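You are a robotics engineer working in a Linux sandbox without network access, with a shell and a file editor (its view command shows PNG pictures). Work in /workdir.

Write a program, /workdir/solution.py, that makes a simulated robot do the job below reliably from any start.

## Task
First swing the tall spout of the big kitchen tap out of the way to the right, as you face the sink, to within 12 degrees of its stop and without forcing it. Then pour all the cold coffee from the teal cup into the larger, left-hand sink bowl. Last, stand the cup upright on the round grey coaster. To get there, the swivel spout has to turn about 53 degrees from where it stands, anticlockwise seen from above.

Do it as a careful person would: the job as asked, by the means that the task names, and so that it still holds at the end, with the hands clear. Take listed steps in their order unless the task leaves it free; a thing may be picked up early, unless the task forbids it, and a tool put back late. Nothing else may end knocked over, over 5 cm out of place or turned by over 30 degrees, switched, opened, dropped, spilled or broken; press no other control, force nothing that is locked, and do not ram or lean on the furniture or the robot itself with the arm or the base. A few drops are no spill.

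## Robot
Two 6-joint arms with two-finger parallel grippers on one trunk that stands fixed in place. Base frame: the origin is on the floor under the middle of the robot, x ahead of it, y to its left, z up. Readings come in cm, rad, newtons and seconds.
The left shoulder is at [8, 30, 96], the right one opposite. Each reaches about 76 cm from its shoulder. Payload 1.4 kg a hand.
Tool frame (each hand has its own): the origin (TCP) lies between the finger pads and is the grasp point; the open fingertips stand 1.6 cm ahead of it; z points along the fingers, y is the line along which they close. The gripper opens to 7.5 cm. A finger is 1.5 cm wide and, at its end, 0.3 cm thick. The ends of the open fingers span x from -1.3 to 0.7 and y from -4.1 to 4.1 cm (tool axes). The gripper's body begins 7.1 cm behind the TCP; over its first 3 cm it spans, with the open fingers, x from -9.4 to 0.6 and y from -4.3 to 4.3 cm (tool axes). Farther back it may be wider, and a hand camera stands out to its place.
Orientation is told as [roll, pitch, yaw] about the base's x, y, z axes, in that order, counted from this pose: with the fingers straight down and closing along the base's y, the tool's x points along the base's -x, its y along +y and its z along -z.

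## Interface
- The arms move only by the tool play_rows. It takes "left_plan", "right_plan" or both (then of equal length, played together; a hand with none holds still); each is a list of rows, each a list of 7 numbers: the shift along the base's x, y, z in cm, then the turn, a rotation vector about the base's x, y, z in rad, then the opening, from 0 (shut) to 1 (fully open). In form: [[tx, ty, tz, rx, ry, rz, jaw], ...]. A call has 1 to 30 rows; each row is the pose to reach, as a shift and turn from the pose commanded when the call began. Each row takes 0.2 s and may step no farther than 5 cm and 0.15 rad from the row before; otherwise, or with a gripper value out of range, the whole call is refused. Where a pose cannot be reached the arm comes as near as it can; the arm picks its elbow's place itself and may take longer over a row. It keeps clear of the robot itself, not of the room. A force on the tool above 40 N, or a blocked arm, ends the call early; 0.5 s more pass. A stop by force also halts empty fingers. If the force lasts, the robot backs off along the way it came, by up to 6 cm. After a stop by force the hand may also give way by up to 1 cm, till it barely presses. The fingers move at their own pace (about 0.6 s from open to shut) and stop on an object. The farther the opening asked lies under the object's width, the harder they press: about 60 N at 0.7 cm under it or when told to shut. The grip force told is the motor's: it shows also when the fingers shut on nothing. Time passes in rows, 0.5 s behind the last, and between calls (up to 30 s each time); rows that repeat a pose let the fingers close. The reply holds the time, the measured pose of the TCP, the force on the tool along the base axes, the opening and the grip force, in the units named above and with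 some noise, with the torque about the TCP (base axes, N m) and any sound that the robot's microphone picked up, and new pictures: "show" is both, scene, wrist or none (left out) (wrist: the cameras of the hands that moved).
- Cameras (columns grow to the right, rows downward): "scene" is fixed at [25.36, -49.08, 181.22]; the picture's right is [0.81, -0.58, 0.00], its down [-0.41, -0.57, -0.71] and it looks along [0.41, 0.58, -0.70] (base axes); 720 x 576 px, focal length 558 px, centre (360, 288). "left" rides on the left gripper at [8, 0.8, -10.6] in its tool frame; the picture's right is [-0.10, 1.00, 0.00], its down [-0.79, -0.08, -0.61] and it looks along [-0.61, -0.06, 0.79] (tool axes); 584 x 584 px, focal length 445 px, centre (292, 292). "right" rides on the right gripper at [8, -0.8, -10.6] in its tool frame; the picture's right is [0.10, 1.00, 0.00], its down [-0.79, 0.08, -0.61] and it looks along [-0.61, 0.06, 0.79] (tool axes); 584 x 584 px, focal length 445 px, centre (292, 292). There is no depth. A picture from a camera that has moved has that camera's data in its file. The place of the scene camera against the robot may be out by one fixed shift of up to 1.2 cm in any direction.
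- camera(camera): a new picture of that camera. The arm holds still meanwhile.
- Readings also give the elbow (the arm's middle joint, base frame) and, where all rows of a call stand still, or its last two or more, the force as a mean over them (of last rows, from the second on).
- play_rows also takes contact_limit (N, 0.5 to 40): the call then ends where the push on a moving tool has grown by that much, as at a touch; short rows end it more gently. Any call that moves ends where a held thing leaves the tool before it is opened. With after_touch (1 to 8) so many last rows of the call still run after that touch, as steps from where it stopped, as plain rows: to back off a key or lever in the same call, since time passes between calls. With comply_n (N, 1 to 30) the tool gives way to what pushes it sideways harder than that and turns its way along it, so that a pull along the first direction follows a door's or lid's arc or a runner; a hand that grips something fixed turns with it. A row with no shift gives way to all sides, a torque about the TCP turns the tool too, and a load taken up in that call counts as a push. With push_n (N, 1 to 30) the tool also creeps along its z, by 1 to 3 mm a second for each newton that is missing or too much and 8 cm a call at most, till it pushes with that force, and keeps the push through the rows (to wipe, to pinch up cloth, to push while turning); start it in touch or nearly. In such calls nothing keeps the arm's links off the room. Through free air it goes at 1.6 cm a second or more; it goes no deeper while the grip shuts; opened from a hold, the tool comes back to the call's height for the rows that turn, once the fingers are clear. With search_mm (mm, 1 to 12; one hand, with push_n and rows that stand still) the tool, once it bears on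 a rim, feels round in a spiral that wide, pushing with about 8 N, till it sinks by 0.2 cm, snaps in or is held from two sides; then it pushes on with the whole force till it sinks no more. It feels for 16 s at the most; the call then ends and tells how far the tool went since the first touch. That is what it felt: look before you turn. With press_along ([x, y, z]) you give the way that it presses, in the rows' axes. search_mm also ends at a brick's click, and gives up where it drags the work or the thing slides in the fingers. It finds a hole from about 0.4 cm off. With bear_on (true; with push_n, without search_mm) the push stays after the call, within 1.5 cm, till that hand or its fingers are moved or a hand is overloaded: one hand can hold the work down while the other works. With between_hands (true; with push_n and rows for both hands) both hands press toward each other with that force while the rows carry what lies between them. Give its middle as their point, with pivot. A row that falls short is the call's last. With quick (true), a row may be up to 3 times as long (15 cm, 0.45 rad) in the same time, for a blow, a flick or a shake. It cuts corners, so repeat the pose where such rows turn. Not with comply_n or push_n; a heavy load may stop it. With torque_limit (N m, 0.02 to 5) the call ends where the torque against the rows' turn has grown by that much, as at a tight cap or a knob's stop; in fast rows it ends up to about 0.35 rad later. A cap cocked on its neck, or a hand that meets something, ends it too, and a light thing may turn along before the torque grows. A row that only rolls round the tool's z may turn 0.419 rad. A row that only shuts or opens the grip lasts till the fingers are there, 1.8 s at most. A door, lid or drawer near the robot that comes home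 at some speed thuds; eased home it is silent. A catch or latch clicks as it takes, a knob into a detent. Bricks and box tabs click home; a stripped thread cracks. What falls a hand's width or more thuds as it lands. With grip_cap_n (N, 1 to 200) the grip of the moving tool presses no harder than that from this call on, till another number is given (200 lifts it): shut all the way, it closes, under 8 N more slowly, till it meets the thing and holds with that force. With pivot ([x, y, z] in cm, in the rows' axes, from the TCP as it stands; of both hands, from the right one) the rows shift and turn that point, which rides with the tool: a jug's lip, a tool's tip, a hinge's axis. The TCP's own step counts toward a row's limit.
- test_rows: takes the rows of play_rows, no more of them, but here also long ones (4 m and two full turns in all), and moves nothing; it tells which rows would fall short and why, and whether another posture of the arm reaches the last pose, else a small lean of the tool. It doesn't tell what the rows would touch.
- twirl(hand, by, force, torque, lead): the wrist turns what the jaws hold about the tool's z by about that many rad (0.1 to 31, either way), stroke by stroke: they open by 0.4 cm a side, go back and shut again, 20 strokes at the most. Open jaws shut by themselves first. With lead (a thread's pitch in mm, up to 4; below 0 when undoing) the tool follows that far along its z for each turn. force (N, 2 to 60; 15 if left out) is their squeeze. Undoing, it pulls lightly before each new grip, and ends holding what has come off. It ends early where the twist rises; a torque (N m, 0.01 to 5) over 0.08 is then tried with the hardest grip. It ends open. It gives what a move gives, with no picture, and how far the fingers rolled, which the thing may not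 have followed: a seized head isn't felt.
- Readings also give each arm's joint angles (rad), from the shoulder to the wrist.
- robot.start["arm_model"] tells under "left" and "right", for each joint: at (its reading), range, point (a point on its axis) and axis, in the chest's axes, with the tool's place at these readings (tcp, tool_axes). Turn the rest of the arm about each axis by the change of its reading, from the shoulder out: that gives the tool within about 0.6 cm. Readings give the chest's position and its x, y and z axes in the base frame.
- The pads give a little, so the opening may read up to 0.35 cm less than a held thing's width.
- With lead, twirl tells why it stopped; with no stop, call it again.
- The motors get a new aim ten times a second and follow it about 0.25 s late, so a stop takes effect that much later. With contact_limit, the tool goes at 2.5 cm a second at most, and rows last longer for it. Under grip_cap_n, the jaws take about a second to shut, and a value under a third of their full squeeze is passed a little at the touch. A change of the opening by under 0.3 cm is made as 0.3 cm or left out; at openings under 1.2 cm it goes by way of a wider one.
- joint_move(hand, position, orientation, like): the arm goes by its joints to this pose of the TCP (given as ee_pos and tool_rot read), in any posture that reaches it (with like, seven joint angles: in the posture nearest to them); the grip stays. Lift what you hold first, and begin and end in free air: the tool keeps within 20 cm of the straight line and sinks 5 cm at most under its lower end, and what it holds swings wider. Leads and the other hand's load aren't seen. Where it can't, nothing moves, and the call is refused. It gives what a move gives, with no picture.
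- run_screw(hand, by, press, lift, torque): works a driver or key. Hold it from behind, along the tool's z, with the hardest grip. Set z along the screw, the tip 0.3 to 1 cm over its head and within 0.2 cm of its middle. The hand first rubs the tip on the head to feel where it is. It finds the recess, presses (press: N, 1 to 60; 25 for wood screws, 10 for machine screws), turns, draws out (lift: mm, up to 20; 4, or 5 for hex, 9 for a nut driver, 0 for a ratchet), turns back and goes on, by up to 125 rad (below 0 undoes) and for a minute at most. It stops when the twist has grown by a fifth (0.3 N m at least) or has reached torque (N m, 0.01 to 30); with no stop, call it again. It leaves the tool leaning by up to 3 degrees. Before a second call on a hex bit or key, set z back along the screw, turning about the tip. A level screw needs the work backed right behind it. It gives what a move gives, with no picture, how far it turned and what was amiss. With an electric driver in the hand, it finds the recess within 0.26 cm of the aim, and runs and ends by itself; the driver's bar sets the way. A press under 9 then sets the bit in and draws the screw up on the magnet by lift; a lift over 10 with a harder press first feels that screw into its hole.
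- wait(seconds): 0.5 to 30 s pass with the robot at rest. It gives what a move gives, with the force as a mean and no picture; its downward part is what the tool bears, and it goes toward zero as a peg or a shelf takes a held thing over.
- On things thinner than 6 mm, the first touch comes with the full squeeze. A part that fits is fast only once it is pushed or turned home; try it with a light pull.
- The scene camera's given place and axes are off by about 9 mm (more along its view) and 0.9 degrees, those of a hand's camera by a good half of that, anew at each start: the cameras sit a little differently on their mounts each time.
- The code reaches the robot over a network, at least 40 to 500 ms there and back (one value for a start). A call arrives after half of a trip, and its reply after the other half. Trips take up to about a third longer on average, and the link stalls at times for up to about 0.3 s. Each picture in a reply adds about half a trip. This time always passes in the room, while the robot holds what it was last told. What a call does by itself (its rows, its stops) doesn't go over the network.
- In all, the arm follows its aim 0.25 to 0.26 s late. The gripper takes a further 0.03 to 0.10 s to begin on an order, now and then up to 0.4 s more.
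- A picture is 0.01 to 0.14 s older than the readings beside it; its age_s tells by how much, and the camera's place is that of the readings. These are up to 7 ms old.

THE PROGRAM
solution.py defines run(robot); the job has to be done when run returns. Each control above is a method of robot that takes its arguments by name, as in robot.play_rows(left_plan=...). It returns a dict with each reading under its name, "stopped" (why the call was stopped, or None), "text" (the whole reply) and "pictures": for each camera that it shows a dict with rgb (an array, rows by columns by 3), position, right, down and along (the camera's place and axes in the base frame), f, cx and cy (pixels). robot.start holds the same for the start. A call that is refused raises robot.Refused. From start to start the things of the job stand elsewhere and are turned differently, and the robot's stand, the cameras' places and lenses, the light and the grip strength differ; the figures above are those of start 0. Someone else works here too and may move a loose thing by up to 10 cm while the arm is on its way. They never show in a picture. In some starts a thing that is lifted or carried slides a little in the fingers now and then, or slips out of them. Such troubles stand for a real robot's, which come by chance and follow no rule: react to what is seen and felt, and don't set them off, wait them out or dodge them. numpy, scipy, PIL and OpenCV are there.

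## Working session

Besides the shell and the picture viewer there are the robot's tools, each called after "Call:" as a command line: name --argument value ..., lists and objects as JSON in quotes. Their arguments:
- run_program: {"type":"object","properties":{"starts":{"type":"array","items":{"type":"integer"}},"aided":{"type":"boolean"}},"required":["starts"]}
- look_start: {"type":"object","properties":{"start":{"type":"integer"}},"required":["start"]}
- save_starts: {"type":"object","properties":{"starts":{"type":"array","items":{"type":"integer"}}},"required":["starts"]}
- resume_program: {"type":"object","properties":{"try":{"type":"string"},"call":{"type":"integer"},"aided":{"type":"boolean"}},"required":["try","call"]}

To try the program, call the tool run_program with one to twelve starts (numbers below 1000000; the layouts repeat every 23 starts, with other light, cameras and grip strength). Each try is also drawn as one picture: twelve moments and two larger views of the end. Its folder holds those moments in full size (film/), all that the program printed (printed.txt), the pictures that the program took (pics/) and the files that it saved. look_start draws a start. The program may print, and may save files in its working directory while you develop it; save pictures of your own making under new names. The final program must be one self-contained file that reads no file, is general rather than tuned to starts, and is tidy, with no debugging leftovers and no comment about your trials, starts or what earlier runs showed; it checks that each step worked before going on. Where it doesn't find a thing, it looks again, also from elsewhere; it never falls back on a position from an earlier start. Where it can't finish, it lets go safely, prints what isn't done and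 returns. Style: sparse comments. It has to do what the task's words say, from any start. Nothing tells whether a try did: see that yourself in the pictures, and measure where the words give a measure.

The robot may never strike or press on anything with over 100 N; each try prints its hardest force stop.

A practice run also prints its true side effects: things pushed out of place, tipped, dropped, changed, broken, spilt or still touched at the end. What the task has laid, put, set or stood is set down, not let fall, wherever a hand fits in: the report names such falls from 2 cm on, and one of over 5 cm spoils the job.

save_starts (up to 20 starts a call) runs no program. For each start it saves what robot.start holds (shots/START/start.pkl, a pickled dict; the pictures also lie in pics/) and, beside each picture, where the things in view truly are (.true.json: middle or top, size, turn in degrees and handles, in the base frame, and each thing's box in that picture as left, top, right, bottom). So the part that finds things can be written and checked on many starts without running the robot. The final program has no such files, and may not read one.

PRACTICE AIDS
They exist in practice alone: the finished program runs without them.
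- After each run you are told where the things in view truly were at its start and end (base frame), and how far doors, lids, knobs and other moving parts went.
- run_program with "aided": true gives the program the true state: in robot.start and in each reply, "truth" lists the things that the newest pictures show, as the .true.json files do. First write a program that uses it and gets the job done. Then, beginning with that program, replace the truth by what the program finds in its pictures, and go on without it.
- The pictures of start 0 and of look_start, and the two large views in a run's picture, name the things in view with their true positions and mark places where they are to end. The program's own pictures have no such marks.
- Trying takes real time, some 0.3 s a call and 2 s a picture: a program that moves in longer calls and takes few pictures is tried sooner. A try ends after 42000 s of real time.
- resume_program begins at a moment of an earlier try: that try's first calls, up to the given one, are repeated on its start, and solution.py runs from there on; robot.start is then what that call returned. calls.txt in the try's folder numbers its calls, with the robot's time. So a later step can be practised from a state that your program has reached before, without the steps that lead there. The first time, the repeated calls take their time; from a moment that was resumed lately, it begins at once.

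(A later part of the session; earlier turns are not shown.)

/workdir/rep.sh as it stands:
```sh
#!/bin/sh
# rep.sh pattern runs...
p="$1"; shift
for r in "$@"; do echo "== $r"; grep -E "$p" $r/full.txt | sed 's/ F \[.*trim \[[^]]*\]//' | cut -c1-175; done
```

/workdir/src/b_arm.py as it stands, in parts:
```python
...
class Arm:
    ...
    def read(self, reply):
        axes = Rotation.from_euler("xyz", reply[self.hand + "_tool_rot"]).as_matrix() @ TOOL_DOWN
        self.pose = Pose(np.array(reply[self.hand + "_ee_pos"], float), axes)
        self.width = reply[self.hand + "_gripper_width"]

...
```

```bash
cd /workdir && cut -c1-190 runs/010_start19/full.txt | sed -n 28,110p; ls runs/010_start19 runs/010_start19/film
```

```text
FIT handle -108 ERR -5
   26 t61 pick_cup left [ 55.   29.  102.4] err [-0.2  -0.1   0.29] [-0.2 -0.  -0.3] w 4.5 F [0.7, -0.1, 1.8] trim [0. 0. 0. 0. 0. 0.] 
FIT cup #27 left ok pos [57.82 26.84 90.48] yaw 179.1 skew [-1.6 -1.2  0. ] edges 0.61 fill 0.72 ERR [ 0.01  0.08 -1.02]
   28 t63 pick_cup/pinch left [ 56.1  29.6 100.7] err [0.1  0.01 0.01] [ 0.  -0.1  0. ] w 4.5 F [-5.6, -0.6, -1.5] trim [0. 0. 0. 0. 0. 0.] 
   29 t66 pick_cup/pinch left [58.3 30.  96.7] err [-0.14 -0.07 -0.24] [0.1 0.3 0.3] w 4.5 F [0.2, -0.4, 2.7] trim [0. 0. 0. 0. 0. 0.] 
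FIT held #30 ok rim [-0.17 -0.18  0.59] [-1.  -0.4  0. ] edges 0.76 fill 0.92
   31 t68 pick_cup/pinch left [58.3 30.  97.3] err [ 0.08 -0.05 -0.07] [ 0.1  0.3 -0. ] w 4.5 F [-5.9, -0.1, -2.7] trim [0. 0. 0. 0. 0. 0.] 
FIT held #32 ok rim [ 0.01  0.05 -0.32] [-0.6 -1.3  0. ] edges 0.70 fill 0.92
   33 t70 pick_cup/pinch/grip left [58.3 30.  97.3] err [ 0.04 -0.12 -0.03] [-0.2  0.2 -0.5] w 1.09 F [-0.4, -0.5, 0.1] trim [0. 0. 0. 0. 0. 0.] 
FIT held #34 ok rim [-0.03 -0.13 -0.19] [-1.5  1.7 -0. ] edges 0.76 fill 0.98
   35 t72 pick_cup left [58.3 30.  97.3] err [ 0.1  -0.14  0.01] [-0.2  0.2 -0.4] w 1.09 F [-3.2, -1.7, -3.7] trim [0. 0. 0. 0. 0. 0.] 
   36 t75 pick_cup left [ 56.7  29.7 100.3] err [-0.16  0.15 -0.37] [ 0.1  0.7 -0.3] w 1.09 F [0.2, 0.1, -6.3] trim [0. 0. 0. 0. 0. 0.] 
   true cup [56.1, 25.1, 98.3] tilt 0 [94.1, 102.6] yaw -95.0 w 1.09 thought 2 off [-0.32 -0.34 -0.6 ]
FIT held #37 ok rim [0.1  0.16 0.05] [ 0.9 -1.7  0. ] edges 0.78 fill 0.97
   STOPPED 38 stopped in row 7 (left hand): the held thing left the tool; the commanded pose is now the measured one
   38 t78 pour/carry left [ 53.2  29.4 103.5] err [0. 0. 0.] [0. 0. 0.] w 0.0 F [0.6, 0.6, 0.9] trim [0. 0. 0. 0. 0. 0.] 
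Taking the cup anew: stopped in row 7 (left hand): the held thing left the tool; the commanded pose is now the measured one
   39 t80 let_go left [ 53.2  29.4 105.5] err [ 0.03 -0.08  0.16] [ 0.  -0.3 -0.1] w 0.0 F [-5.8, 0.1, -4.4] trim [0. 0. 0. 0. 0. 0.] 
   40 t82 pick_cup/seek_cup/follow_cup left [ 41.1  27.1 110.3] err [-0.11  0.14  0.25] [-0.1 -0.5 -0. ] w 4.46 F [-0.7, 1.7, -2.9] trim [0. 0. 0. 0. 0. 0.] 
FIT cup #41 left ok pos [53.42 28.   90.63] yaw 178.1 skew [-1.8 -0.4  0.3] edges 0.76 fill 0.82 ERR [-1.11 -0.9  -0.87]
FIT handle -88 ERR 0
   42 t86 pick_cup left [ 53.1  31.6 102.3] err [-0.17 -0.11 -0.62] [0.1 1.2 0.1] w 4.46 F [-6.5, -1.1, -4.4] trim [0. 0. 0. 0. 0. 0.] 
FIT cup #43 left ok pos [54.16 28.85 90.89] yaw 143.7 skew [-1.2 -2.9  0.1] edges 0.59 fill 0.73 ERR [-0.38 -0.05 -0.61]
   44 t88 pick_cup/pinch left [ 54.5  32.1 101.1] err [-0.03 -0.03 -0.  ] [-0.3  0.  -0. ] w 4.46 F [-1.8, -0.2, 0.0] trim [0. 0. 0. 0. 0. 0.] 
   45 t91 pick_cup/pinch left [56.5 31.1 97.1] err [-0.13  0.16 -0.24] [ 0.   0.3 -0.3] w 4.46 F [-0.1, 0.3, 1.8] trim [0. 0. 0. 0. 0. 0.] 
FIT held #46 ok rim [ 0.77 -0.22  0.27] [ 0.4 -1.  -0. ] edges 0.71 fill 0.97
   47 t93 pick_cup/pinch/grip left [56.5 31.1 97.1] err [-0.02 -0.1  -0.22] [-0.4 -0.  -0.2] w 1.23 F [0.3, 0.0, 2.8] trim [0. 0. 0. 0. 0. 0.] 
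FIT held #48 ok rim [ 0.05 -0.07  0.28] [ 0.6 -0.5 -0. ] edges 0.77 fill 0.98
   49 t95 pick_cup left [56.5 31.1 97.1] err [ 0.02 -0.13 -0.17] [-0.5 -0.2 -0.2] w 1.23 F [-0.6, 1.2, -1.1] trim [0. 0. 0. 0. 0. 0.] 
   50 t98 pick_cup left [ 55.   31.8 100.1] err [-0.11  0.02 -0.22] [-0.   0.6  0.3] w 1.2 F [-1.2, -2.1, -6.3] trim [0. 0. 0. 0. 0. 0.] 
   true cup [52.5, 27.9, 98.6] tilt 1 [94.2, 103.0] yaw -95.0 w 1.2 thought 3 off [-0.11 -0.14 -0.36]
FIT held #51 ok rim [-0.01 -0.   -0.12] [-1.2  1.   0. ] edges 0.71 fill 0.99
   52 t102 pour/carry left [ 51.8  32.8 100.9] err [-0.2   0.12 -0.45] [ 0.3  0.6 -0.4] w 1.2 F [4.1, 1.6, -1.8] trim [0. 0. 0. 0. 0. 0.] 
   53 t108 pour/carry left [ 53.   11.9 100.9] err [-0.15  0.19 -0.15] [0.1 0.5 0.3] w 1.19 F [-3.8, 1.7, -4.4] trim [0. 0. 0. 0. 0. 0.] 
   54 t110 pour left [ 58.1   5.6 101.4] err [-0.18  0.16 -0.08] [0.2 0.3 0.1] w 1.19 F [-7.0, 3.1, -5.7] trim [0. 0. 0. 0. 0. 0.] 
   true cup [55.6, 1.3, 100.2] tilt 3 [95.6, 104.8] yaw -93.0 w 1.19 thought 0 off [ 0.03  0.22 -0.52]
FIT held #55 ok rim [-0.04 -0.07 -0.11] [-1.4  1.  -0. ] edges 0.82 fill 0.83
   56 t114 pour left [ 66.5  -0.4 104.4] err [0.02 0.14 0.19] [-0.3  0.1  0.2] w 1.19 F [-1.3, 2.1, -3.0] trim [0. 0. 0. 0. 0. 0.] 
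   57 t121 pour left [ 61.4  -6.2 106.6] err [ 0.03  0.2  -0.13] [-0.   0.3  0.1] w 1.19 F [2.4, -2.8, -1.0] trim [0. 0. 0. 0. 0. 0.] 
   58 t124 pour left [ 61.4  -6.2 106.6] err [-0.    0.14 -0.21] [-0.   0.4  0. ] w 1.19 F [-0.6, 0.3, -0.4] trim [0. 0. 0. 0. 0. 0.] 
   true cup [63.2, -4.7, 103.9] tilt 112 [96.5, 111.3] yaw -30.0 w 1.19 thought 111 off [ 2.15 -0.55  0.33]
FIT held #59 ok rim [ 0.    0.08 -0.09] [-1.   1.2  0. ] edges 0.80 fill 0.81
The cup has been tipped by about 111 degrees over the big bowl.
   60 t131 pour/leave_bowl left [ 58.1   5.6 101.4] err [-0.15  0.01 -0.5 ] [ 0.6  0.7 -0.4] w 1.03 F [5.6, -3.4, -1.7] trim [0. 0. 0. 0. 0. 0.] 
   61 t134 pour/leave_bowl/carry left [ 50.   11.8 101.4] err [-0.2   0.12 -0.37] [0.2 0.5 0.1] w 1.03 F [4.3, -2.7, -0.2] trim [0. 0. 0. 0. 0. 0.] 
   62 t136 stand_cup/seek_coaster/follow_coaster left [ 51.6  14.9 104.1] err [-0.17 -0.02 -0.05] [ 0.3  0.3 -0.4] w 1.02 F [-3.5, 1.3, -4.7] trim [0. 0. 0. 0. 0. 0.] 
   true cup [50.6, 9.6, 102.7] tilt 4 [98.2, 107.3] yaw -73.0 w 1.02 thought 13 off [-0.41  0.62 -0.06]
FIT held #63 ok rim [-0.22 -0.01 -0.19] [-1.1  7.8 -0. ] edges 0.75 fill 0.97
FIT coaster #63 left NONE pos [58.38 18.74 91.33] yaw -175.6 skew [ 2.1 -1.2  0.2] edges 0.21 fill 0.11 ERR [20.28 -1.86 -0.17]
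   true cup [50.6, 9.6, 102.7] tilt 3 [98.2, 107.3] yaw -73.0 w 1.02 thought 5 off [-0.1   0.65 -0.29]
FIT coaster #64 scene ok pos [38.74 19.93 91.65] yaw 106.5 skew [ 0.2 -0.   0. ] edges 0.76 fill 0.87 ERR [ 0.64 -0.67  0.15]
   65 t141 stand_cup/seek_coaster/follow_coaster left [ 28.2  14.7 104.3] err [-0.19  0.27 -0.1 ] [ 0.4  0.3 -0.3] w 1.02 F [3.2, -1.1, -0.6] trim [0. 0. 0. 0. 0. 0.] 
   true cup [26.1, 9.9, 102.7] tilt 13 [97.3, 108.0] yaw -82.0 w 1.02 thought 15 off [-0.02  0.8   0.05]
FIT held #66 ok rim [-0.05 -0.01 -0.02] [0.1 0.2 0. ] edges 0.77 fill 0.99
FIT coaster #66 left ok pos [38.9  20.93 90.92] yaw -175.1 skew [-2.1 -3.1  0. ] edges 0.84 fill 0.28 ERR [ 0.8   0.33 -0.58]
   67 t146 stand_cup/carry left [ 40.3  23.8 100.4] err [-0.26  0.1  -0.47] [0.5 1.1 0.1] w 1.02 F [0.4, -0.4, -1.1] trim [0. 0. 0. 0. 0. 0.] 
   68 t148 stand_cup/settle left [ 40.3  23.8 100.4] err [-0.02  0.04 -0.34] [-0.   0.6 -0.1] w 1.02 F [0.1, -0.6, -1.2] trim [ 0.1 -0.3 -0.2 -0.4 -0.3 -0.1] 
   true cup [39.5, 18.9, 99.0] tilt 2 [94.5, 103.5] yaw -74.0 w 1.02 thought 1 off [-0.14  0.33 -0.56]
FIT held #69 ok rim [-0.07 -0.02  0.03] [0.2 0.5 0. ] edges 0.67 fill 1.00
   70 t151 stand_cup/set_down/carry left [40.3 23.8 97.9] err [-0.05  0.04 -0.25] [-0.   0.3 -0.1] w 1.02 F [2.0, -0.2, -0.7] trim [ 0.1 -0.2 -0.2 -0.3 -0.2 -0. ] 
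   71 t153 stand_cup/set_down left [40.3 23.8 97.9] err [-0.08  0.08 -0.34] [ 0.   0.5 -0.1] w 1.02 F [-0.3, -1.4, 0.8] trim [ 0.1 -0.2 -0.2 -0.3 -0.2 -0. ] 
   72 t155 stand_cup/set_down left [40.3 23.8 97.6] err [-0.07  0.07 -0.01] [ 0.   0.4 -0.1] w 1.02 F [2.2, -0.6, 3.4] trim [ 0.  -0.2 -0.2 -0.3 -0.2 -0. ] 
   73 t157 stand_cup/set_down/grip left [40.3 23.8 97.6] err [0.13 0.03 0.06] [-0.1 -0.1 -0.1] w 4.51 F [0.8, -1.0, 2.9] trim [ 0.  -0.2 -0.2 -0.3 -0.2 -0. ] 
   74 t160 stand_cup/set_down left [ 37.1  24.5 103.6] err [ 0.08 -0.02  0.39] [-0.2 -0.7 -0.1] w 4.51 F [-0.5, -1.2, -2.8] trim [ 0.  -0.1 -0.1 -0.1 -0.1 -0. ] 
   75 t162 off_coaster left [ 28.3  23.8 109.8] err [-0.04  0.09  0.28] [-0.2 -0.5 -0.2] w 4.51 F [-0.5, 1.4, -0.1] trim [ 0. -0. -0. -0. -0. -0.] 
FIT cup #76 left ok pos [38.17 20.36 91.37] yaw 161.0 skew [-1.3 -0.3  0.2] edges 0.76 fill 0.76 ERR [-0.91 -0.26 -0.13]
FIT covered #76 left ok pos [37.23 20.55 90.69] yaw 160.4 skew [-0.1 -0.3  0. ] edges 0.74 fill 0.46 ERR [-0.87 -0.05 -0.81]
The cup stands on the coaster.
   77 t165 withdraw/park left [ 28.  30. 107.] err [-0.18  0.11  0.09] [ 0.4 -0.3 -0. ] w 4.51 F [2.2, 0.8, 3.0] trim [ 0. -0. -0. -0. -0. -0.] 
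   78 t166 withdraw/park right [ 28. -30. 107.] err [-0.35  0.12 -0.1 ] [0.2 0.2 0.3] w 7.5 F [0.1, -0.3, 0.5] trim [0. 0. 0. 0. 0. 0.] 
runs/010_start19:
calls.txt
film
film.png
full.txt
log.pkl
pics
printed.txt
solution.py

runs/010_start19/film:
00_0s.png
01_12s.png
02_27s.png
03_38s.png
04_53s.png
05_61s.png
06_72s.png
07_93s.png
08_110s.png
09_131s.png
10_155s.png
11_167s.png
```

```bash
cd /workdir && cut -c1-190 runs/010_start16/full.txt | sed -n 1,42p; ./rep.sh 'FIT (cup|coaster|covered)' runs/010_start1[4578] runs/010_start2[01]
```

```text
   1 t2 park right [ 30.8 -30.2 102. ] err [-0.04 -0.05  0.16] [-0.2 -0.2  0. ] w 7.49 F [-0.6, 1.4, -2.6] trim [0. 0. 0. 0. 0. 0.] 
   2 t4 park right [ 28. -30. 107.] err [-0.04  0.    0.24] [ 0.1 -0.7 -0.2] w 7.49 F [0.6, 0.1, -1.4] trim [0. 0. 0. 0. 0. 0.] 
FIT mount right [ 0.19 -0.05 -0.07] edges 0.80
   4 t6 park left [ 30.5  30.2 102. ] err [0.   0.08 0.14] [ 0.1 -0.3 -0. ] w 7.49 F [-0.9, 0.0, -1.6] trim [0. 0. 0. 0. 0. 0.] 
   5 t8 park left [ 28.  30. 107.] err [-0.02  0.14  0.27] [ 0.2 -0.6  0.2] w 7.49 F [-0.9, -0.2, -2.5] trim [0. 0. 0. 0. 0. 0.] 
FIT mount left [ 0.47  0.26 -0.31] edges 0.77
FIT sink #7 scene ok pos [ 96.49 -14.68  91.4 ] yaw 0.4 skew [-0.   0.3 -0. ] edges 0.56 fill 0.00 ERR [-1.01  0.62 -0.1 ]
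FIT tap #7 scene ok pos [ 96.94 -14.82  91.36] yaw 168.4 skew [ 0.  -0.2 -0.1] edges 0.61 fill 0.78 yawerr -0.6 now -35.0 ERR [-0.51  0.74 -0.14]
   8 t13 swing_spout/seek_tap/inspect_tap right [ 51.9 -16.2 111. ] err [ 0.01 -0.04 -0.29] [-0.   0.1 -0.2] w 7.49 F [-1.4, -1.6, -0.5] trim [0. 0. 0. 0. 0. 0.] 
FIT tap #9 right ok pos [ 97.73 -14.63  92.43] yaw 169.6 skew [ 0.6  6.5 -0.5] edges 0.71 fill 0.60 yawerr 0.6 now -35.0 ERR [0.18 0.44 0.93]
   10 t15 swing_spout/inspect_tap right [ 63.1 -13.3 112. ] err [-0.03  0.14  0.1 ] [ 0.1 -0.4  0.2] w 7.49 F [-5.2, -2.0, -2.4] trim [0. 0. 0. 0. 0. 0.] 
FIT tap #11 right ok pos [ 97.1  -14.77  93.24] yaw 169.6 skew [0.6 5.8 0.6] edges 0.68 fill 0.62 yawerr 0.6 now -35.0 ERR [-0.45  0.27  1.74]
   12 t18 swing_spout/lead_spout right [ 66.3 -12.3 112.8] err [-0.05  0.08 -0.32] [-0.3  0.1  0. ] w 7.49 F [-0.6, 0.0, 2.2] trim [0. 0. 0. 0. 0. 0.] 
   13 t21 swing_spout/lead_spout right [ 74.4  -9.9 112.8] err [-0.05  0.06  0.26] [-0.2 -0.4  0.1] w 7.49 F [-8.1, -2.0, -1.3] trim [0. 0. 0. 0. 0. 0.] 
   14 t27 swing_spout/lead_spout/grip right [ 74.4  -9.9 112.8] err [ 0.06 -0.07  0.12] [-0.2 -0.4 -0.1] w 3.07 F [-7.1, -1.8, 0.1] trim [0. 0. 0. 0. 0. 0.] 
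   15 t32 swing_spout/lead_spout right [ 78.9 -29.3 112.8] err [-0.19  1.02  0.09] [-0.1  0.1  1.9] w 2.91 F [-11.4, 0.6, 0.3] trim [0. 0. 0. 0. 0. 0.] 
   16 t34 swing_spout/lead_spout right [ 81.  -31.8 112.8] err [-0.79  1.32  4.25] [-0.4 -5.7  2.2] w 2.89 F [-14.6, 0.6, 0.5] trim [0. 0. 0. 0. 0. 0.] ROOM 0.03
   17 t35 swing_spout/lead_spout right [ 81.3 -32.2 112.8] err [-0.29  1.72  0.49] [-0.2 -1.3  2.5] w 2.89 F [-4.5, 1.8, -0.2] trim [0. 0. 0. 0. 0. 0.] ROOM 0.00
   18 t37 swing_spout/lead_spout right [ 80.1 -30.9 112.8] err [ 0.27  0.42 -1.22] [-0.2  1.1  0.9] w 7.46 F [16.1, -1.7, 1.6] trim [0. 0. 0. 0. 0. 0.] 
   19 t40 swing_spout/lead_spout right [ 71.6 -30.8 112.8] err [ 0.07  0.33 -0.47] [-0.1  0.6  0.6] w 7.46 F [6.5, 0.2, -0.1] trim [0. 0. 0. 0. 0. 0.] 
   20 t43 swing_spout/inspect_tap right [ 56.6 -30.6 112.8] err [0.01 0.27 0.15] [ 0.1 -0.3  0.4] w 7.46 F [0.0, 0.9, -1.7] trim [0. 0. 0. 0. 0. 0.] 
FIT tap #21 right ok pos [ 97.16 -14.66  92.66] yaw 217.5 skew [1.3 5.9 0.6] edges 0.71 fill 0.82 yawerr 1.0 now 12.5 ERR [-0.09  0.3   1.16]
The spout has been swung by about 51 degrees.
   22 t47 swing_spout/park right [ 28. -30. 107.] err [-0.18  0.15 -0.06] [0.1 0.  0.3] w 7.46 F [1.8, -1.3, 2.2] trim [0. 0. 0. 0. 0. 0.] 
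FIT coaster #23 scene ok pos [45.55 28.82 91.31] yaw 82.2 skew [-0.3  0.   0. ] edges 0.64 fill 0.36 ERR [-0.95 -0.78 -0.19]
FIT cup #24 scene ok pos [61.11 29.15 91.68] yaw 106.2 skew [ 0.2  0.1 -0. ] edges 0.75 fill 0.75 ERR [-1.25  0.35  0.18]
   25 t51 pick_cup/seek_cup/follow_cup left [ 48.3  29.4 109.5] err [ 0.39 -0.    0.08] [-0.1 -0.4  0.2] w 4.5 F [-1.0, 0.0, 0.5] trim [0. 0. 0. 0. 0. 0.] 
FIT cup #26 left ok pos [60.39 29.2  91.45] yaw 176.8 skew [-1.3 -0.8  0. ] edges 0.72 fill 0.85 ERR [-1.96  0.4  -0.05]
FIT handle -156 ERR -6
   27 t54 pick_cup left [ 58.5  32.3 103.2] err [-0.07 -0.12 -0.48] [ 0.   0.7 -0.1] w 4.5 F [5.1, -0.1, 3.0] trim [0. 0. 0. 0. 0. 0.] 
FIT cup #28 left ok pos [63.17 28.99 90.62] yaw 166.2 skew [-0.4 -2.4 -0. ] edges 0.56 fill 0.85 ERR [ 0.81  0.19 -0.88]
   29 t57 pick_cup/seek_cup/follow_cup left [ 48.8  29.4 110.3] err [ 0.08  0.01 -0.12] [-0.1  0.4  0.1] w 4.5 F [-5.2, 0.0, -4.4] trim [0. 0. 0. 0. 0. 0.] 
FIT cup #30 left ok pos [60.42 29.14 91.72] yaw 176.4 skew [-1.7 -1.3 -0.1] edges 0.75 fill 0.89 ERR [-1.94  0.34  0.22]
FIT handle -156 ERR -6
   31 t60 pick_cup left [ 58.5  32.2 103.4] err [-0.08 -0.04 -0.46] [-0.1  0.6  0.1] w 4.5 F [0.8, -0.1, 1.6] trim [0. 0. 0. 0. 0. 0.] 
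FIT cup #32 left ok pos [63.   28.97 90.67] yaw 166.1 skew [-0.7 -2.6 -0.1] edges 0.56 fill 0.84 ERR [ 0.65  0.17 -0.83]
   33 t62 pick_cup/seek_cup/follow_cup left [ 48.8  29.3 110.6] err [ 0.07  0.11 -0.09] [0.2 0.1 0. ] w 4.5 F [-4.4, 0.9, -3.5] trim [0. 0. 0. 0. 0. 0.] 
FIT cup #34 left ok pos [60.47 29.12 91.7 ] yaw 176.4 skew [-1.9 -1.2  0. ] edges 0.75 fill 0.89 ERR [-1.89  0.32  0.2 ]
FIT handle -156 ERR -6
   35 t65 pick_cup left [ 58.5  32.2 103.4] err [-0.09 -0.05 -0.44] [-0.1  0.5  0.2] w 4.5 F [1.3, -0.6, 2.0] trim [0. 0. 0. 0. 0. 0.] 
FIT cup #36 left ok pos [62.96 28.98 90.64] yaw 166.2 skew [-0.7 -2.5 -0.1] edges 0.58 fill 0.84 ERR [ 0.6   0.18 -0.86]
   37 t67 pick_cup/pinch left [ 61.9  32.  100.8] err [-0.07  0.08  0.08] [-0.3 -0.1  0.3] w 4.5 F [0.2, 1.1, 1.0] trim [0. 0. 0. 0. 0. 0.] 
== runs/010_start14
FIT coaster #21 scene ok pos [34.84 22.38 91.53] yaw -89.1 skew [-0.1 -0.  -0.1] edges 0.75 fill 0.75 ERR [-3.26 -1.32  0.03]
FIT cup #22 scene ok pos [52.61 26.18 91.56] yaw -102.1 skew [-0.3  0.1  0. ] edges 0.78 fill 0.84 ERR [-3.72 -0.88  0.06]
FIT cup #24 left ok pos [55.55 26.14 91.36] yaw 173.7 skew [-1.7  1.6 -0.1] edges 0.75 fill 0.76 ERR [-0.78 -0.92 -0.14]
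FIT cup #26 left ok pos [56.01 27.04 91.52] yaw -159.8 skew [-0.1 -0.9  0.1] edges 0.65 fill 0.72 ERR [-0.32 -0.02  0.02]
FIT coaster #46 left ok pos [38.13 23.1  91.4 ] yaw 148.0 skew [ 0.3 -0.2 -0. ] edges 0.56 fill 0.60 ERR [ 0.03 -0.6  -0.1 ]
FIT cup #54 left ok pos [38.28 22.44 92.02] yaw 163.2 skew [-0.9  1.4 -0.1] edges 0.75 fill 0.79 ERR [-0.38 -0.36  0.52]
FIT covered #54 left ok pos [37.65 23.12 91.34] yaw 163.1 skew [-0.2 -0.2 -0. ] edges 0.76 fill 0.60 ERR [-0.45 -0.58 -0.16]
== runs/010_start15
FIT coaster #22 scene ok pos [47.98 37.64 91.38] yaw -92.2 skew [ 0.4 -0.1 -0. ] edges 0.82 fill 0.78 ERR [ 1.38  2.64 -0.12]
FIT cup #23 scene ok pos [60.78 33.91 91.45] yaw -99.7 skew [0.1 0.2 0. ] edges 0.79 fill 0.86 ERR [ 0.88  1.67 -0.05]
FIT cup #25 left ok pos [59.08 32.46 91.9 ] yaw 179.2 skew [-0.   4.5  0.3] edges 0.76 fill 0.88 ERR [-0.82  0.22  0.4 ]
FIT cup #27 left ok pos [59.92 32.44 92.19] yaw 169.7 skew [0.5 2.  0. ] edges 0.60 fill 0.76 ERR [0.02 0.21 0.69]
FIT coaster #49 left ok pos [46.66 35.04 91.69] yaw -153.9 skew [-0.   2.2  0.2] edges 0.90 fill 0.72 ERR [0.06 0.04 0.19]
FIT cup #58 left ok pos [46.62 34.63 92.14] yaw -175.6 skew [-0.7  4.3  0.2] edges 0.75 fill 0.86 ERR [-0.34 -0.09  0.64]
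FIT covered #58 left ok pos [45.99 34.8  91.5 ] yaw -175.8 skew [-0.1 -0.2 -0. ] edges 0.83 fill 0.64 ERR [-0.61 -0.2  -0.  ]
== runs/010_start17
FIT coaster #21 scene ok pos [51.11 36.46 91.34] yaw 170.2 skew [-0.1 -0.1 -0. ] edges 0.84 fill 0.82 ERR [ 0.01  1.66 -0.16]
FIT cup #22 scene ok pos [51.19 21.6  91.39] yaw 151.5 skew [-0.  -0.2  0. ] edges 0.64 fill 0.61 ERR [ 0.74  1.89 -0.11]
FIT cup #24 left ok pos [50.06 19.39 91.61] yaw 161.0 skew [0.7 0.8 0.2] edges 0.75 fill 0.83 ERR [-0.39 -0.33  0.11]
FIT cup #26 left ok pos [50.41 19.51 91.59] yaw 157.0 skew [0.9 2.1 0.1] edges 0.53 fill 0.68 ERR [-0.04 -0.2   0.09]
FIT cup #49 left ok pos [48.5  17.95 91.68] yaw 159.8 skew [0.4 1.1 0.1] edges 0.75 fill 0.84 ERR [-0.57 -0.13  0.18]
FIT cup #51 left ok pos [49.07 18.18 91.64] yaw 145.0 skew [ 3.1  1.5 -0. ] edges 0.52 fill 0.67 ERR [-0.01  0.1   0.14]
FIT coaster #73 left ok pos [51.36 35.01 91.37] yaw 159.9 skew [1.6 0.5 0.1] edges 0.91 fill 0.85 ERR [ 0.26  0.21 -0.13]
FIT cup #81 left ok pos [51.2  35.16 92.25] yaw -175.0 skew [ 1.1  1.7 -0. ] edges 0.71 fill 0.84 ERR [-0.81  0.06  0.75]
FIT covered #81 left ok pos [50.49 34.76 91.54] yaw -174.7 skew [ 0.1 -0.2  0. ] edges 0.79 fill 0.41 ERR [-0.61 -0.04  0.04]
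== runs/010_start18
FIT coaster #21 scene ok pos [42.92 15.67 91.52] yaw 110.1 skew [ 0. -0.  0.] edges 0.63 fill 0.52 ERR [ 1.42 -0.73  0.02]
FIT cup #22 scene ok pos [57.59 23.76 91.62] yaw 128.7 skew [ 0.3  0.1 -0.1] edges 0.73 fill 0.92 ERR [ 1.04 -0.65  0.12]
FIT cup #24 left ok pos [55.12 24.17 92.52] yaw 172.0 skew [1.3 3.8 0. ] edges 0.73 fill 0.90 ERR [-1.44 -0.23  1.02]
FIT cup #26 left ok pos [56.21 24.66 92.36] yaw 163.5 skew [1.5 4.6 0.3] edges 0.51 fill 0.76 ERR [-0.35  0.25  0.86]
FIT coaster #48 left ok pos [41.45 15.6  91.81] yaw 178.7 skew [ 2.2  1.5 -0.1] edges 0.89 fill 0.74 ERR [-0.05 -0.8   0.31]
FIT cup #57 left ok pos [41.05 15.82 92.45] yaw 156.4 skew [ 3.1  3.8 -0.1] edges 0.69 fill 0.82 ERR [-0.93 -0.23  0.95]
FIT covered #57 left ok pos [40.51 16.41 91.79] yaw 157.0 skew [-0.1 -0.3 -0. ] edges 0.64 fill 0.49 ERR [-0.99  0.01  0.29]
== runs/010_start20
FIT coaster #21 scene ok pos [39.51 27.32 91.58] yaw -99.2 skew [-0.2  0.  -0. ] edges 0.77 fill 0.62 ERR [ 0.11 -1.88  0.08]
FIT cup #22 scene ok pos [54.45 25.39 91.67] yaw -110.0 skew [-0.2  0.2  0. ] edges 0.74 fill 0.92 ERR [-0.4  -1.51  0.17]
FIT cup #24 left ok pos [54.51 26.77 91.71] yaw 176.8 skew [1.5 3.6 0. ] edges 0.68 fill 0.86 ERR [-0.34 -0.12  0.21]
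FIT cup #26 left ok pos [55.83 27.07 91.74] yaw 165.9 skew [ 1.4  5.4 -0.1] edges 0.56 fill 0.80 ERR [0.98 0.18 0.24]
FIT coaster #48 left ok pos [39.46 28.77 91.67] yaw -161.1 skew [ 1.7  1.6 -0. ] edges 0.85 fill 0.70 ERR [ 0.06 -0.43  0.17]
FIT cup #57 left ok pos [39.79 28.43 92.31] yaw 175.7 skew [ 1.   4.8 -0. ] edges 0.70 fill 0.71 ERR [-0.63 -0.29  0.81]
FIT covered #57 left ok pos [38.89 29.02 91.65] yaw 176.0 skew [-0.2 -0.3 -0.1] edges 0.75 fill 0.49 ERR [-0.51 -0.18  0.15]
== runs/010_start21
FIT coaster #22 scene ok pos [34.29 58.83 91.5 ] yaw 145.4 skew [-0.  -0.1  0. ] edges 0.71 fill 0.49 ERR [ 1.19 -0.87 -0.  ]
FIT cup #23 scene ok pos [50.53 48.09 91.51] yaw 146.0 skew [ 0.1 -0.1 -0. ] edges 0.75 fill 0.73 ERR [ 1.97 -0.75  0.01]
FIT cup #25 left ok pos [48.64 47.38 90.5 ] yaw -160.6 skew [ 1.9 -2.4  0. ] edges 0.75 fill 0.78 ERR [ 0.08 -1.45 -1.  ]
FIT cup #27 left ok pos [49.57 47.85 90.01] yaw -151.3 skew [ 3.7 -4.   0. ] edges 0.59 fill 0.68 ERR [ 1.01 -0.98 -1.49]
FIT cup #58 left ok pos [48.45 47.63 90.73] yaw -160.3 skew [ 2.7 -1.  -0.2] edges 0.73 fill 0.74 ERR [-0.72 -1.39 -0.77]
FIT cup #60 left ok pos [49.19 48.01 90.36] yaw -175.9 skew [ 4.9 -2.  -0.1] edges 0.68 fill 0.64 ERR [ 0.01 -1.01 -1.14]
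FIT coaster #70 left ok pos [33.31 58.68 90.61] yaw -114.1 skew [ 4.5 -2.7 -0.1] edges 0.86 fill 0.68 ERR [ 0.21 -1.02 -0.89]
FIT cup #79 left ok pos [32.49 58.44 91.27] yaw -135.3 skew [ 3.2  0.5 -0.2] edges 0.81 fill 0.90 ERR [ 0.68 -2.28 -0.23]
FIT covered #79 left ok pos [33.32 57.49 90.66] yaw -134.5 skew [0.1 0.2 0.1] edges 0.62 fill 0.14 ERR [ 0.22 -2.21 -0.84]
```

View /workdir/runs/010_start16/film.png

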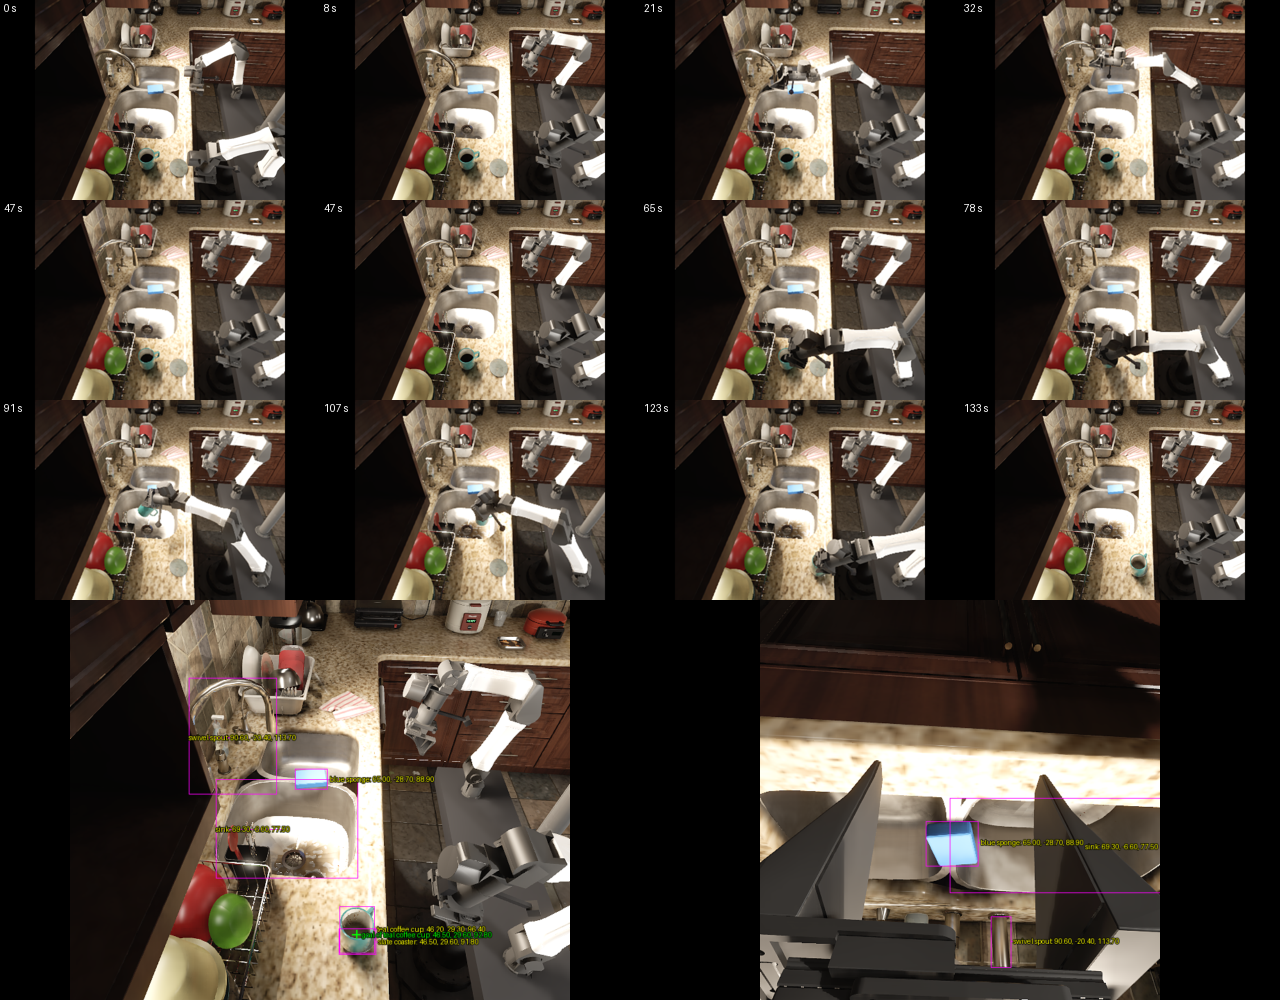

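```bash
cd /workdir && cat lib.py; python - <<'E'
import json,glob
f=sorted(glob.glob('shots/7/pics/*scene*.true.json'))[0]
for t in json.load(open(f)) if isinstance(json.load(open(f)),list) else json.load(open(f))['things']:
    print({k:v for k,v in t.items() if k!='box'})
E
```

```text
import glob,pickle,json,os,time,sys
for _f in sorted(glob.glob('/workdir/src/[a-f]_*.py')): exec(compile(open(_f).read(),_f,'exec'))
np.set_printoptions(precision=2,suppress=True,linewidth=170)
def dots(im,uv,col=(0,255,0),s=1,r=1):
    for p in np.reshape(uv,(-1,2)):
        if np.all(np.abs(p)<5000): cv2.circle(im,tuple(np.round(((p+.5)*s-.5)*16).astype(int)),int(r*16),col,-1,cv2.LINE_AA,4)
def bgr(p,s=1):
    im=p['rgb'][:,:,::-1].copy()
    return cv2.resize(im,None,fx=s,fy=s,interpolation=cv2.INTER_CUBIC) if s!=1 else im
def label(im,t):
    im=np.ascontiguousarray(im);cv2.putText(im,t,(4,16),0,.5,(0,0,0),3);cv2.putText(im,t,(4,16),0,.5,(0,255,255),1);return im
def grid(ims,cols,out,sc=1):
    H=max(i.shape[0] for i in ims);W=max(i.shape[1] for i in ims)
    ims=[cv2.copyMakeBorder(np.ascontiguousarray(i),0,H-i.shape[0],0,W-i.shape[1],0) for i in ims]
    while len(ims)%cols: ims.append(ims[0]*0)
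    m=np.vstack([np.hstack(ims[i:i+cols]) for i in range(0,len(ims),cols)])
    cv2.imwrite(out,cv2.resize(m,None,fx=sc,fy=sc,interpolation=cv2.INTER_AREA))
def shot(s):
    d=pickle.load(open(f'/workdir/shots/{s}/start.pkl','rb'))
    return d,{x['name']:x for x in json.load(open(f'/workdir/shots/{s}/pics/000_scene.true.json'))['things']}
def placing(f): return np.r_[f.pos,f.yaw,f.skew][None]
SHOTS=sorted(int(x) for x in os.listdir('/workdir/shots'))
def entries(run):
    """Logged views of a run, with their pictures."""
    L=pickle.load(open(run+'/log.pkl','rb'))
    files=[f for f in sorted(glob.glob(run+'/pics/*.png')) if not os.path.basename(f).startswith('000_')]
    assert len(files)==len(L),(run,len(files),len(L))
    for e,f in zip(L,files):
        assert e['cam'] in f
        e['file']=f;e['name']=os.path.basename(run).replace('_start','/')+'#%d'%e['n']
    return L
def picture(e): return dict(e['pic'],rgb=cv2.imread(e['file'])[:,:,::-1].copy())
def view_of(e):
    p=picture(e)
    if e['cam']=='scene': return View(p)
    pose=Pose(*e['pose']);v=View(p,pose.pos,pose.axes@e['mount'])
    for h in gripper_hulls(e['width']): v.hide(pose.pos+h@pose.axes.T)
    return v
def true_of(e,kind):
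    t=e['truth'].get({"cup":"teal coffee cup","coaster":"slate coaster","tap":"swivel spout","sink":"swivel spout"}[kind])
    if not t: return None
    if kind=="cup": return np.r_[(np.array(t["centre"])-1.8*heading(t["yaw"]*DEG))[:2],COUNTER],t["yaw"]*DEG
    if kind=="coaster": return np.r_[t["centre"][:2],COUNTER],0.0
    return np.array(t["pivot"]),(204+t["now"])*DEG if kind=="tap" else 0.0
def drawn(e,fits=None,v=None,text=''):
    v=v or view_of(e);im=bgr(picture(e))
    edge=cv2.Canny((v.free*255).astype(np.uint8),50,100)>0;im[edge]=(255,0,255)
    for kind,a,kw,f,ok,uv in (e['calls'] if fits is None else fits):
        f=Fit(*f)
        dots(im,uv,(0,255,0) if ok else (0,0,255),r=1.3);text+=' %s %.2f/%.2f'%(kind[:4],f.edges,f.fill)
    return label(im if e['cam']=='scene' else im[::-1,::-1],e['name']+text)
{'name': 'swivel spout', 'centre': [89.0, -18.7, 113.7], 'handles': [[73.4, -15.6, 113.0]], 'moves': 'turns', 'axis': [0.0, 0.0, 1.0], 'pivot': [97.5, -20.3, 91.5], 'now': -35.0, 'shut_open': [-49.0, 21.0]}
{'name': 'teal coffee cup', 'centre': [61.9, 18.2, 95.8], 'size': [11.0, 7.4, 8.5], 'yaw': 88.0, 'tilt': 0, 'foot_top_z': [91.5, 100.0], 'handles': [[62.1, 23.0, 96.0]]}
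{'name': 'sink', 'centre': [69.3, -11.6, 77.5], 'size': [42.3, 43.8, 20.0], 'yaw': -90.0, 'tilt': 0, 'foot_top_z': [67.5, 87.5]}
{'name': 'slate coaster', 'centre': [48.9, 28.3, 91.8], 'size': [9.0, 9.0, 0.6], 'yaw': -65.0, 'tilt': 0, 'foot_top_z': [91.5, 92.1]}
{'name': 'blue sponge', 'centre': [65.0, -33.7, 88.9], 'corners': [[71.2, -36.0, 89.1], [69.7, -29.1, 89.0], [58.8, -31.4, 88.7], [60.3, -38.3, 88.8]], 'top_z': 90.3}
{'name': 'cutlery drawer', 'centre': [64.6, 37.3, 77.7], 'handles': [[39.1, 37.3, 79.8]], 'moves': 'slides', 'axis': [-1.0, 0.0, 0.0], 'now': 0.0, 'shut_open': [0.0, 44.5]}
```

```bash
cd /workdir && python - <<'E'
import glob,re
for r in sorted(glob.glob('runs/0[01][0-9]_start*')):
    if int(r[5:8])<8: continue
    t=open(r+'/full.txt').read()
    f=re.findall(r'FIT tap #\d+ (\w+) ok.*?yaw ([-\d.]+) skew.*?yawerr ([-\d.]+) now ([-\d.]+)',t)
    c=re.findall(r'swung by about (\d+)',t)
    f=[x for x in f if x[0]!='scene']
    before=[x for x in f if float(x[3])<-34]
    after=[x for x in f if float(x[3])>-34]
    room=re.findall(r'lead_spout.*ROOM ([-\d.]+)',t)
    if after: print(r,'errs before',[x[2] for x in before],'after',after[-1][2],'true turn %.1f'%(float(after[-1][3])+35),'vision %.1f'%(float(after[-1][1])-float(before[-1][1])),'chord',c,room)
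E
./rep.sh 'lead_spout' runs/010_start7 runs/010_start14 runs/010_start21; grep -h lead_spout runs/010_*/full.txt | grep -o 'F \[[^]]*\]' | tr -d 'F[],' | awk '{f=sqrt($1*$1+$2*$2+$3*$3); if(f>12) print f, $0}'
```

```text
runs/008_start1 errs before ['0.8', '1.2'] after -0.0 true turn 51.9 vision 50.7 chord ['53'] []
runs/008_start2 errs before ['1.4', '1.3'] after -0.1 true turn 51.8 vision 50.4 chord ['53'] []
runs/009_start12 errs before ['-0.6', '0.4'] after 0.6 true turn 50.4 vision 50.6 chord ['54'] []
runs/009_start13 errs before ['-0.6', '-0.2'] after -0.9 true turn 51.4 vision 50.7 chord ['53'] ['0.02']
runs/009_start14 errs before ['2.0', '1.7'] after -0.9 true turn 51.7 vision 49.1 chord ['53'] []
runs/009_start3 errs before ['-0.2', '0.9'] after 0.1 true turn 51.4 vision 50.6 chord ['53'] ['0.01']
runs/009_start5 errs before ['-1.4', '-1.3'] after -0.9 true turn 52.3 vision 52.7 chord ['53'] []
runs/009_start6 errs before ['-0.5', '-0.5'] after -1.4 true turn 51.5 vision 50.6 chord ['53'] []
runs/009_start7 errs before ['-1.0', '-0.6'] after -0.9 true turn 49.6 vision 49.3 chord ['52'] ['-0.24']
runs/009_start8 errs before ['0.3', '-0.2'] after -1.1 true turn 52.9 vision 52.0 chord ['53'] []
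runs/009_start9 errs before ['0.7', '1.7'] after 2.1 true turn 49.4 vision 49.8 chord ['53'] []
runs/010_start11 errs before ['-0.6', '-0.3'] after 0.1 true turn 50.3 vision 50.7 chord ['51'] []
runs/010_start14 errs before ['1.5', '1.4'] after 0.5 true turn 49.8 vision 48.9 chord ['52'] []
runs/010_start15 errs before ['-0.8', '-0.7'] after -1.3 true turn 51.4 vision 50.8 chord ['52'] ['0.01']
runs/010_start16 errs before ['0.6', '0.6'] after 1.0 true turn 47.5 vision 47.9 chord ['51'] ['0.03', '0.00']
runs/010_start17 errs before ['1.0', '1.5'] after 0.5 true turn 49.7 vision 48.7 chord ['52'] []
runs/010_start18 errs before ['-2.9', '-1.5'] after -0.1 true turn 49.3 vision 50.7 chord ['53'] []
runs/010_start19 errs before ['1.0', '1.4'] after 1.6 true turn 48.9 vision 49.1 chord ['52'] []
runs/010_start20 errs before ['1.1', '1.1'] after 1.1 true turn 49.0 vision 49.0 chord ['52'] []
runs/010_start21 errs before ['0.8', '1.2'] after 0.7 true turn 49.7 vision 49.2 chord ['52'] []
runs/010_start22 errs before ['1.7', '2.1'] after 1.7 true turn 49.4 vision 49.0 chord ['52'] []
runs/010_start7 errs before ['-0.5', '-0.8'] after -0.6 true turn 49.3 vision 49.5 chord ['52'] ['0.00']
== runs/010_start7
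   12 t19 swing_spout/lead_spout right [ 66.6 -17.  111.8] err [-0.07  0.01 -0.56] [-0.3  1.   0.1] w 7.51 
   13 t22 swing_spout/lead_spout right [ 74.9 -15.2 111.8] err [-0.11  0.06  0.2 ] [-0.  -0.3  0.2] w 7.51 
   14 t27 swing_spout/lead_spout/grip right [ 74.9 -15.2 111.8] err [-0.02  0.09  0.21] [-0.  -0.1  0.2] w 3.08 
   15 t34 swing_spout/lead_spout right [ 78.8 -34.7 111.8] err [0.07 1.43 0.19] [-0.2 -0.2  2.7] w 2.97 
   16 t36 swing_spout/lead_spout right [ 81.1 -37.5 111.8] err [0.08 1.47 0.27] [-0.2 -0.6  2.8] w 2.94 ROOM 0.00
   17 t37 swing_spout/lead_spout right [ 80.1 -36.4 111.8] err [ 0.32  0.33 -1.1 ] [0.  1.2 1.1] w 7.48 
   18 t40 swing_spout/lead_spout right [ 71.7 -35.7 111.8] err [ 0.02  0.26 -0.57] [0.1 0.7 0.7] w 7.48 
== runs/010_start14
   11 t20 swing_spout/lead_spout right [ 62.2 -12.7 110.3] err [-0.18  0.09 -0.45] [-0.2  0.6  0.4] w 7.49 
   12 t23 swing_spout/lead_spout right [ 70.4 -10.2 110.3] err [-0.12  0.09  0.12] [-0.2 -0.4  0.1] w 7.49 
   13 t28 swing_spout/lead_spout/grip right [ 70.4 -10.2 110.3] err [ 0.07 -0.13 -0.16] [-0.2  0.  -0.3] w 3.2 
   14 t34 swing_spout/lead_spout right [ 75.1 -29.6 110.3] err [-0.06  0.82 -0.08] [-0.   0.3  1.7] w 3.04 
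   15 t36 swing_spout/lead_spout right [ 77.  -31.8 110.3] err [-0.01  0.69 -0.07] [-0.  -0.1  1.4] w 3.04 
   16 t38 swing_spout/lead_spout right [ 76.6 -31.4 110.3] err [ 0.09  0.28 -0.98] [-0.1  0.6  0.6] w 7.49 
   17 t40 swing_spout/lead_spout right [ 68.1 -31.3 110.3] err [-0.02  0.23 -0.45] [-0.1  0.4  0.7] w 7.49 
== runs/010_start21
   12 t24 swing_spout/lead_spout right [ 57.9  10.  111. ] err [-0.17  0.07 -0.14] [-0.2  0.3  0.3] w 7.5 
   13 t27 swing_spout/lead_spout right [ 64.6  15.2 111. ] err [-0.13  0.14  0.35] [ 0.1 -0.3  0.2] w 7.5 
   14 t32 swing_spout/lead_spout/grip right [ 64.6  15.2 111. ] err [ 0.13 -0.15  0.3 ] [-0.1 -0.2 -0.3] w 3.16 
   15 t38 swing_spout/lead_spout right [ 69.4  -4.1 111. ] err [-0.49  0.87  0.2 ] [-0.1  0.1  2.1] w 3.1 
   16 t40 swing_spout/lead_spout right [ 71.4  -6.4 111. ] err [-0.52  0.94  0.22] [-0.1  0.2  1.8] w 3.04 
   17 t42 swing_spout/lead_spout right [ 70.7  -5.7 111. ] err [-0.13  0.19 -1.01] [-0.2  1.1  0.7] w 7.5 
   18 t45 swing_spout/lead_spout right [ 62.8  -8.7 111. ] err [-0.03  0.15 -0.35] [-0.1  0.6  0.6] w 7.5 
15.0801  -15.0 1.5 -0.4
16.8161  -15.8 -5.5 -1.7
15.4032  -15.4 0.3 0.1
14.6209  -14.6 0.6 0.5
16.2684  16.1 -1.7 1.6
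13.1038  -12.9 2.3 -0.1
15.3023  -15.0 3.0 0.4
13.3757  13.3 -0.9 1.1
```

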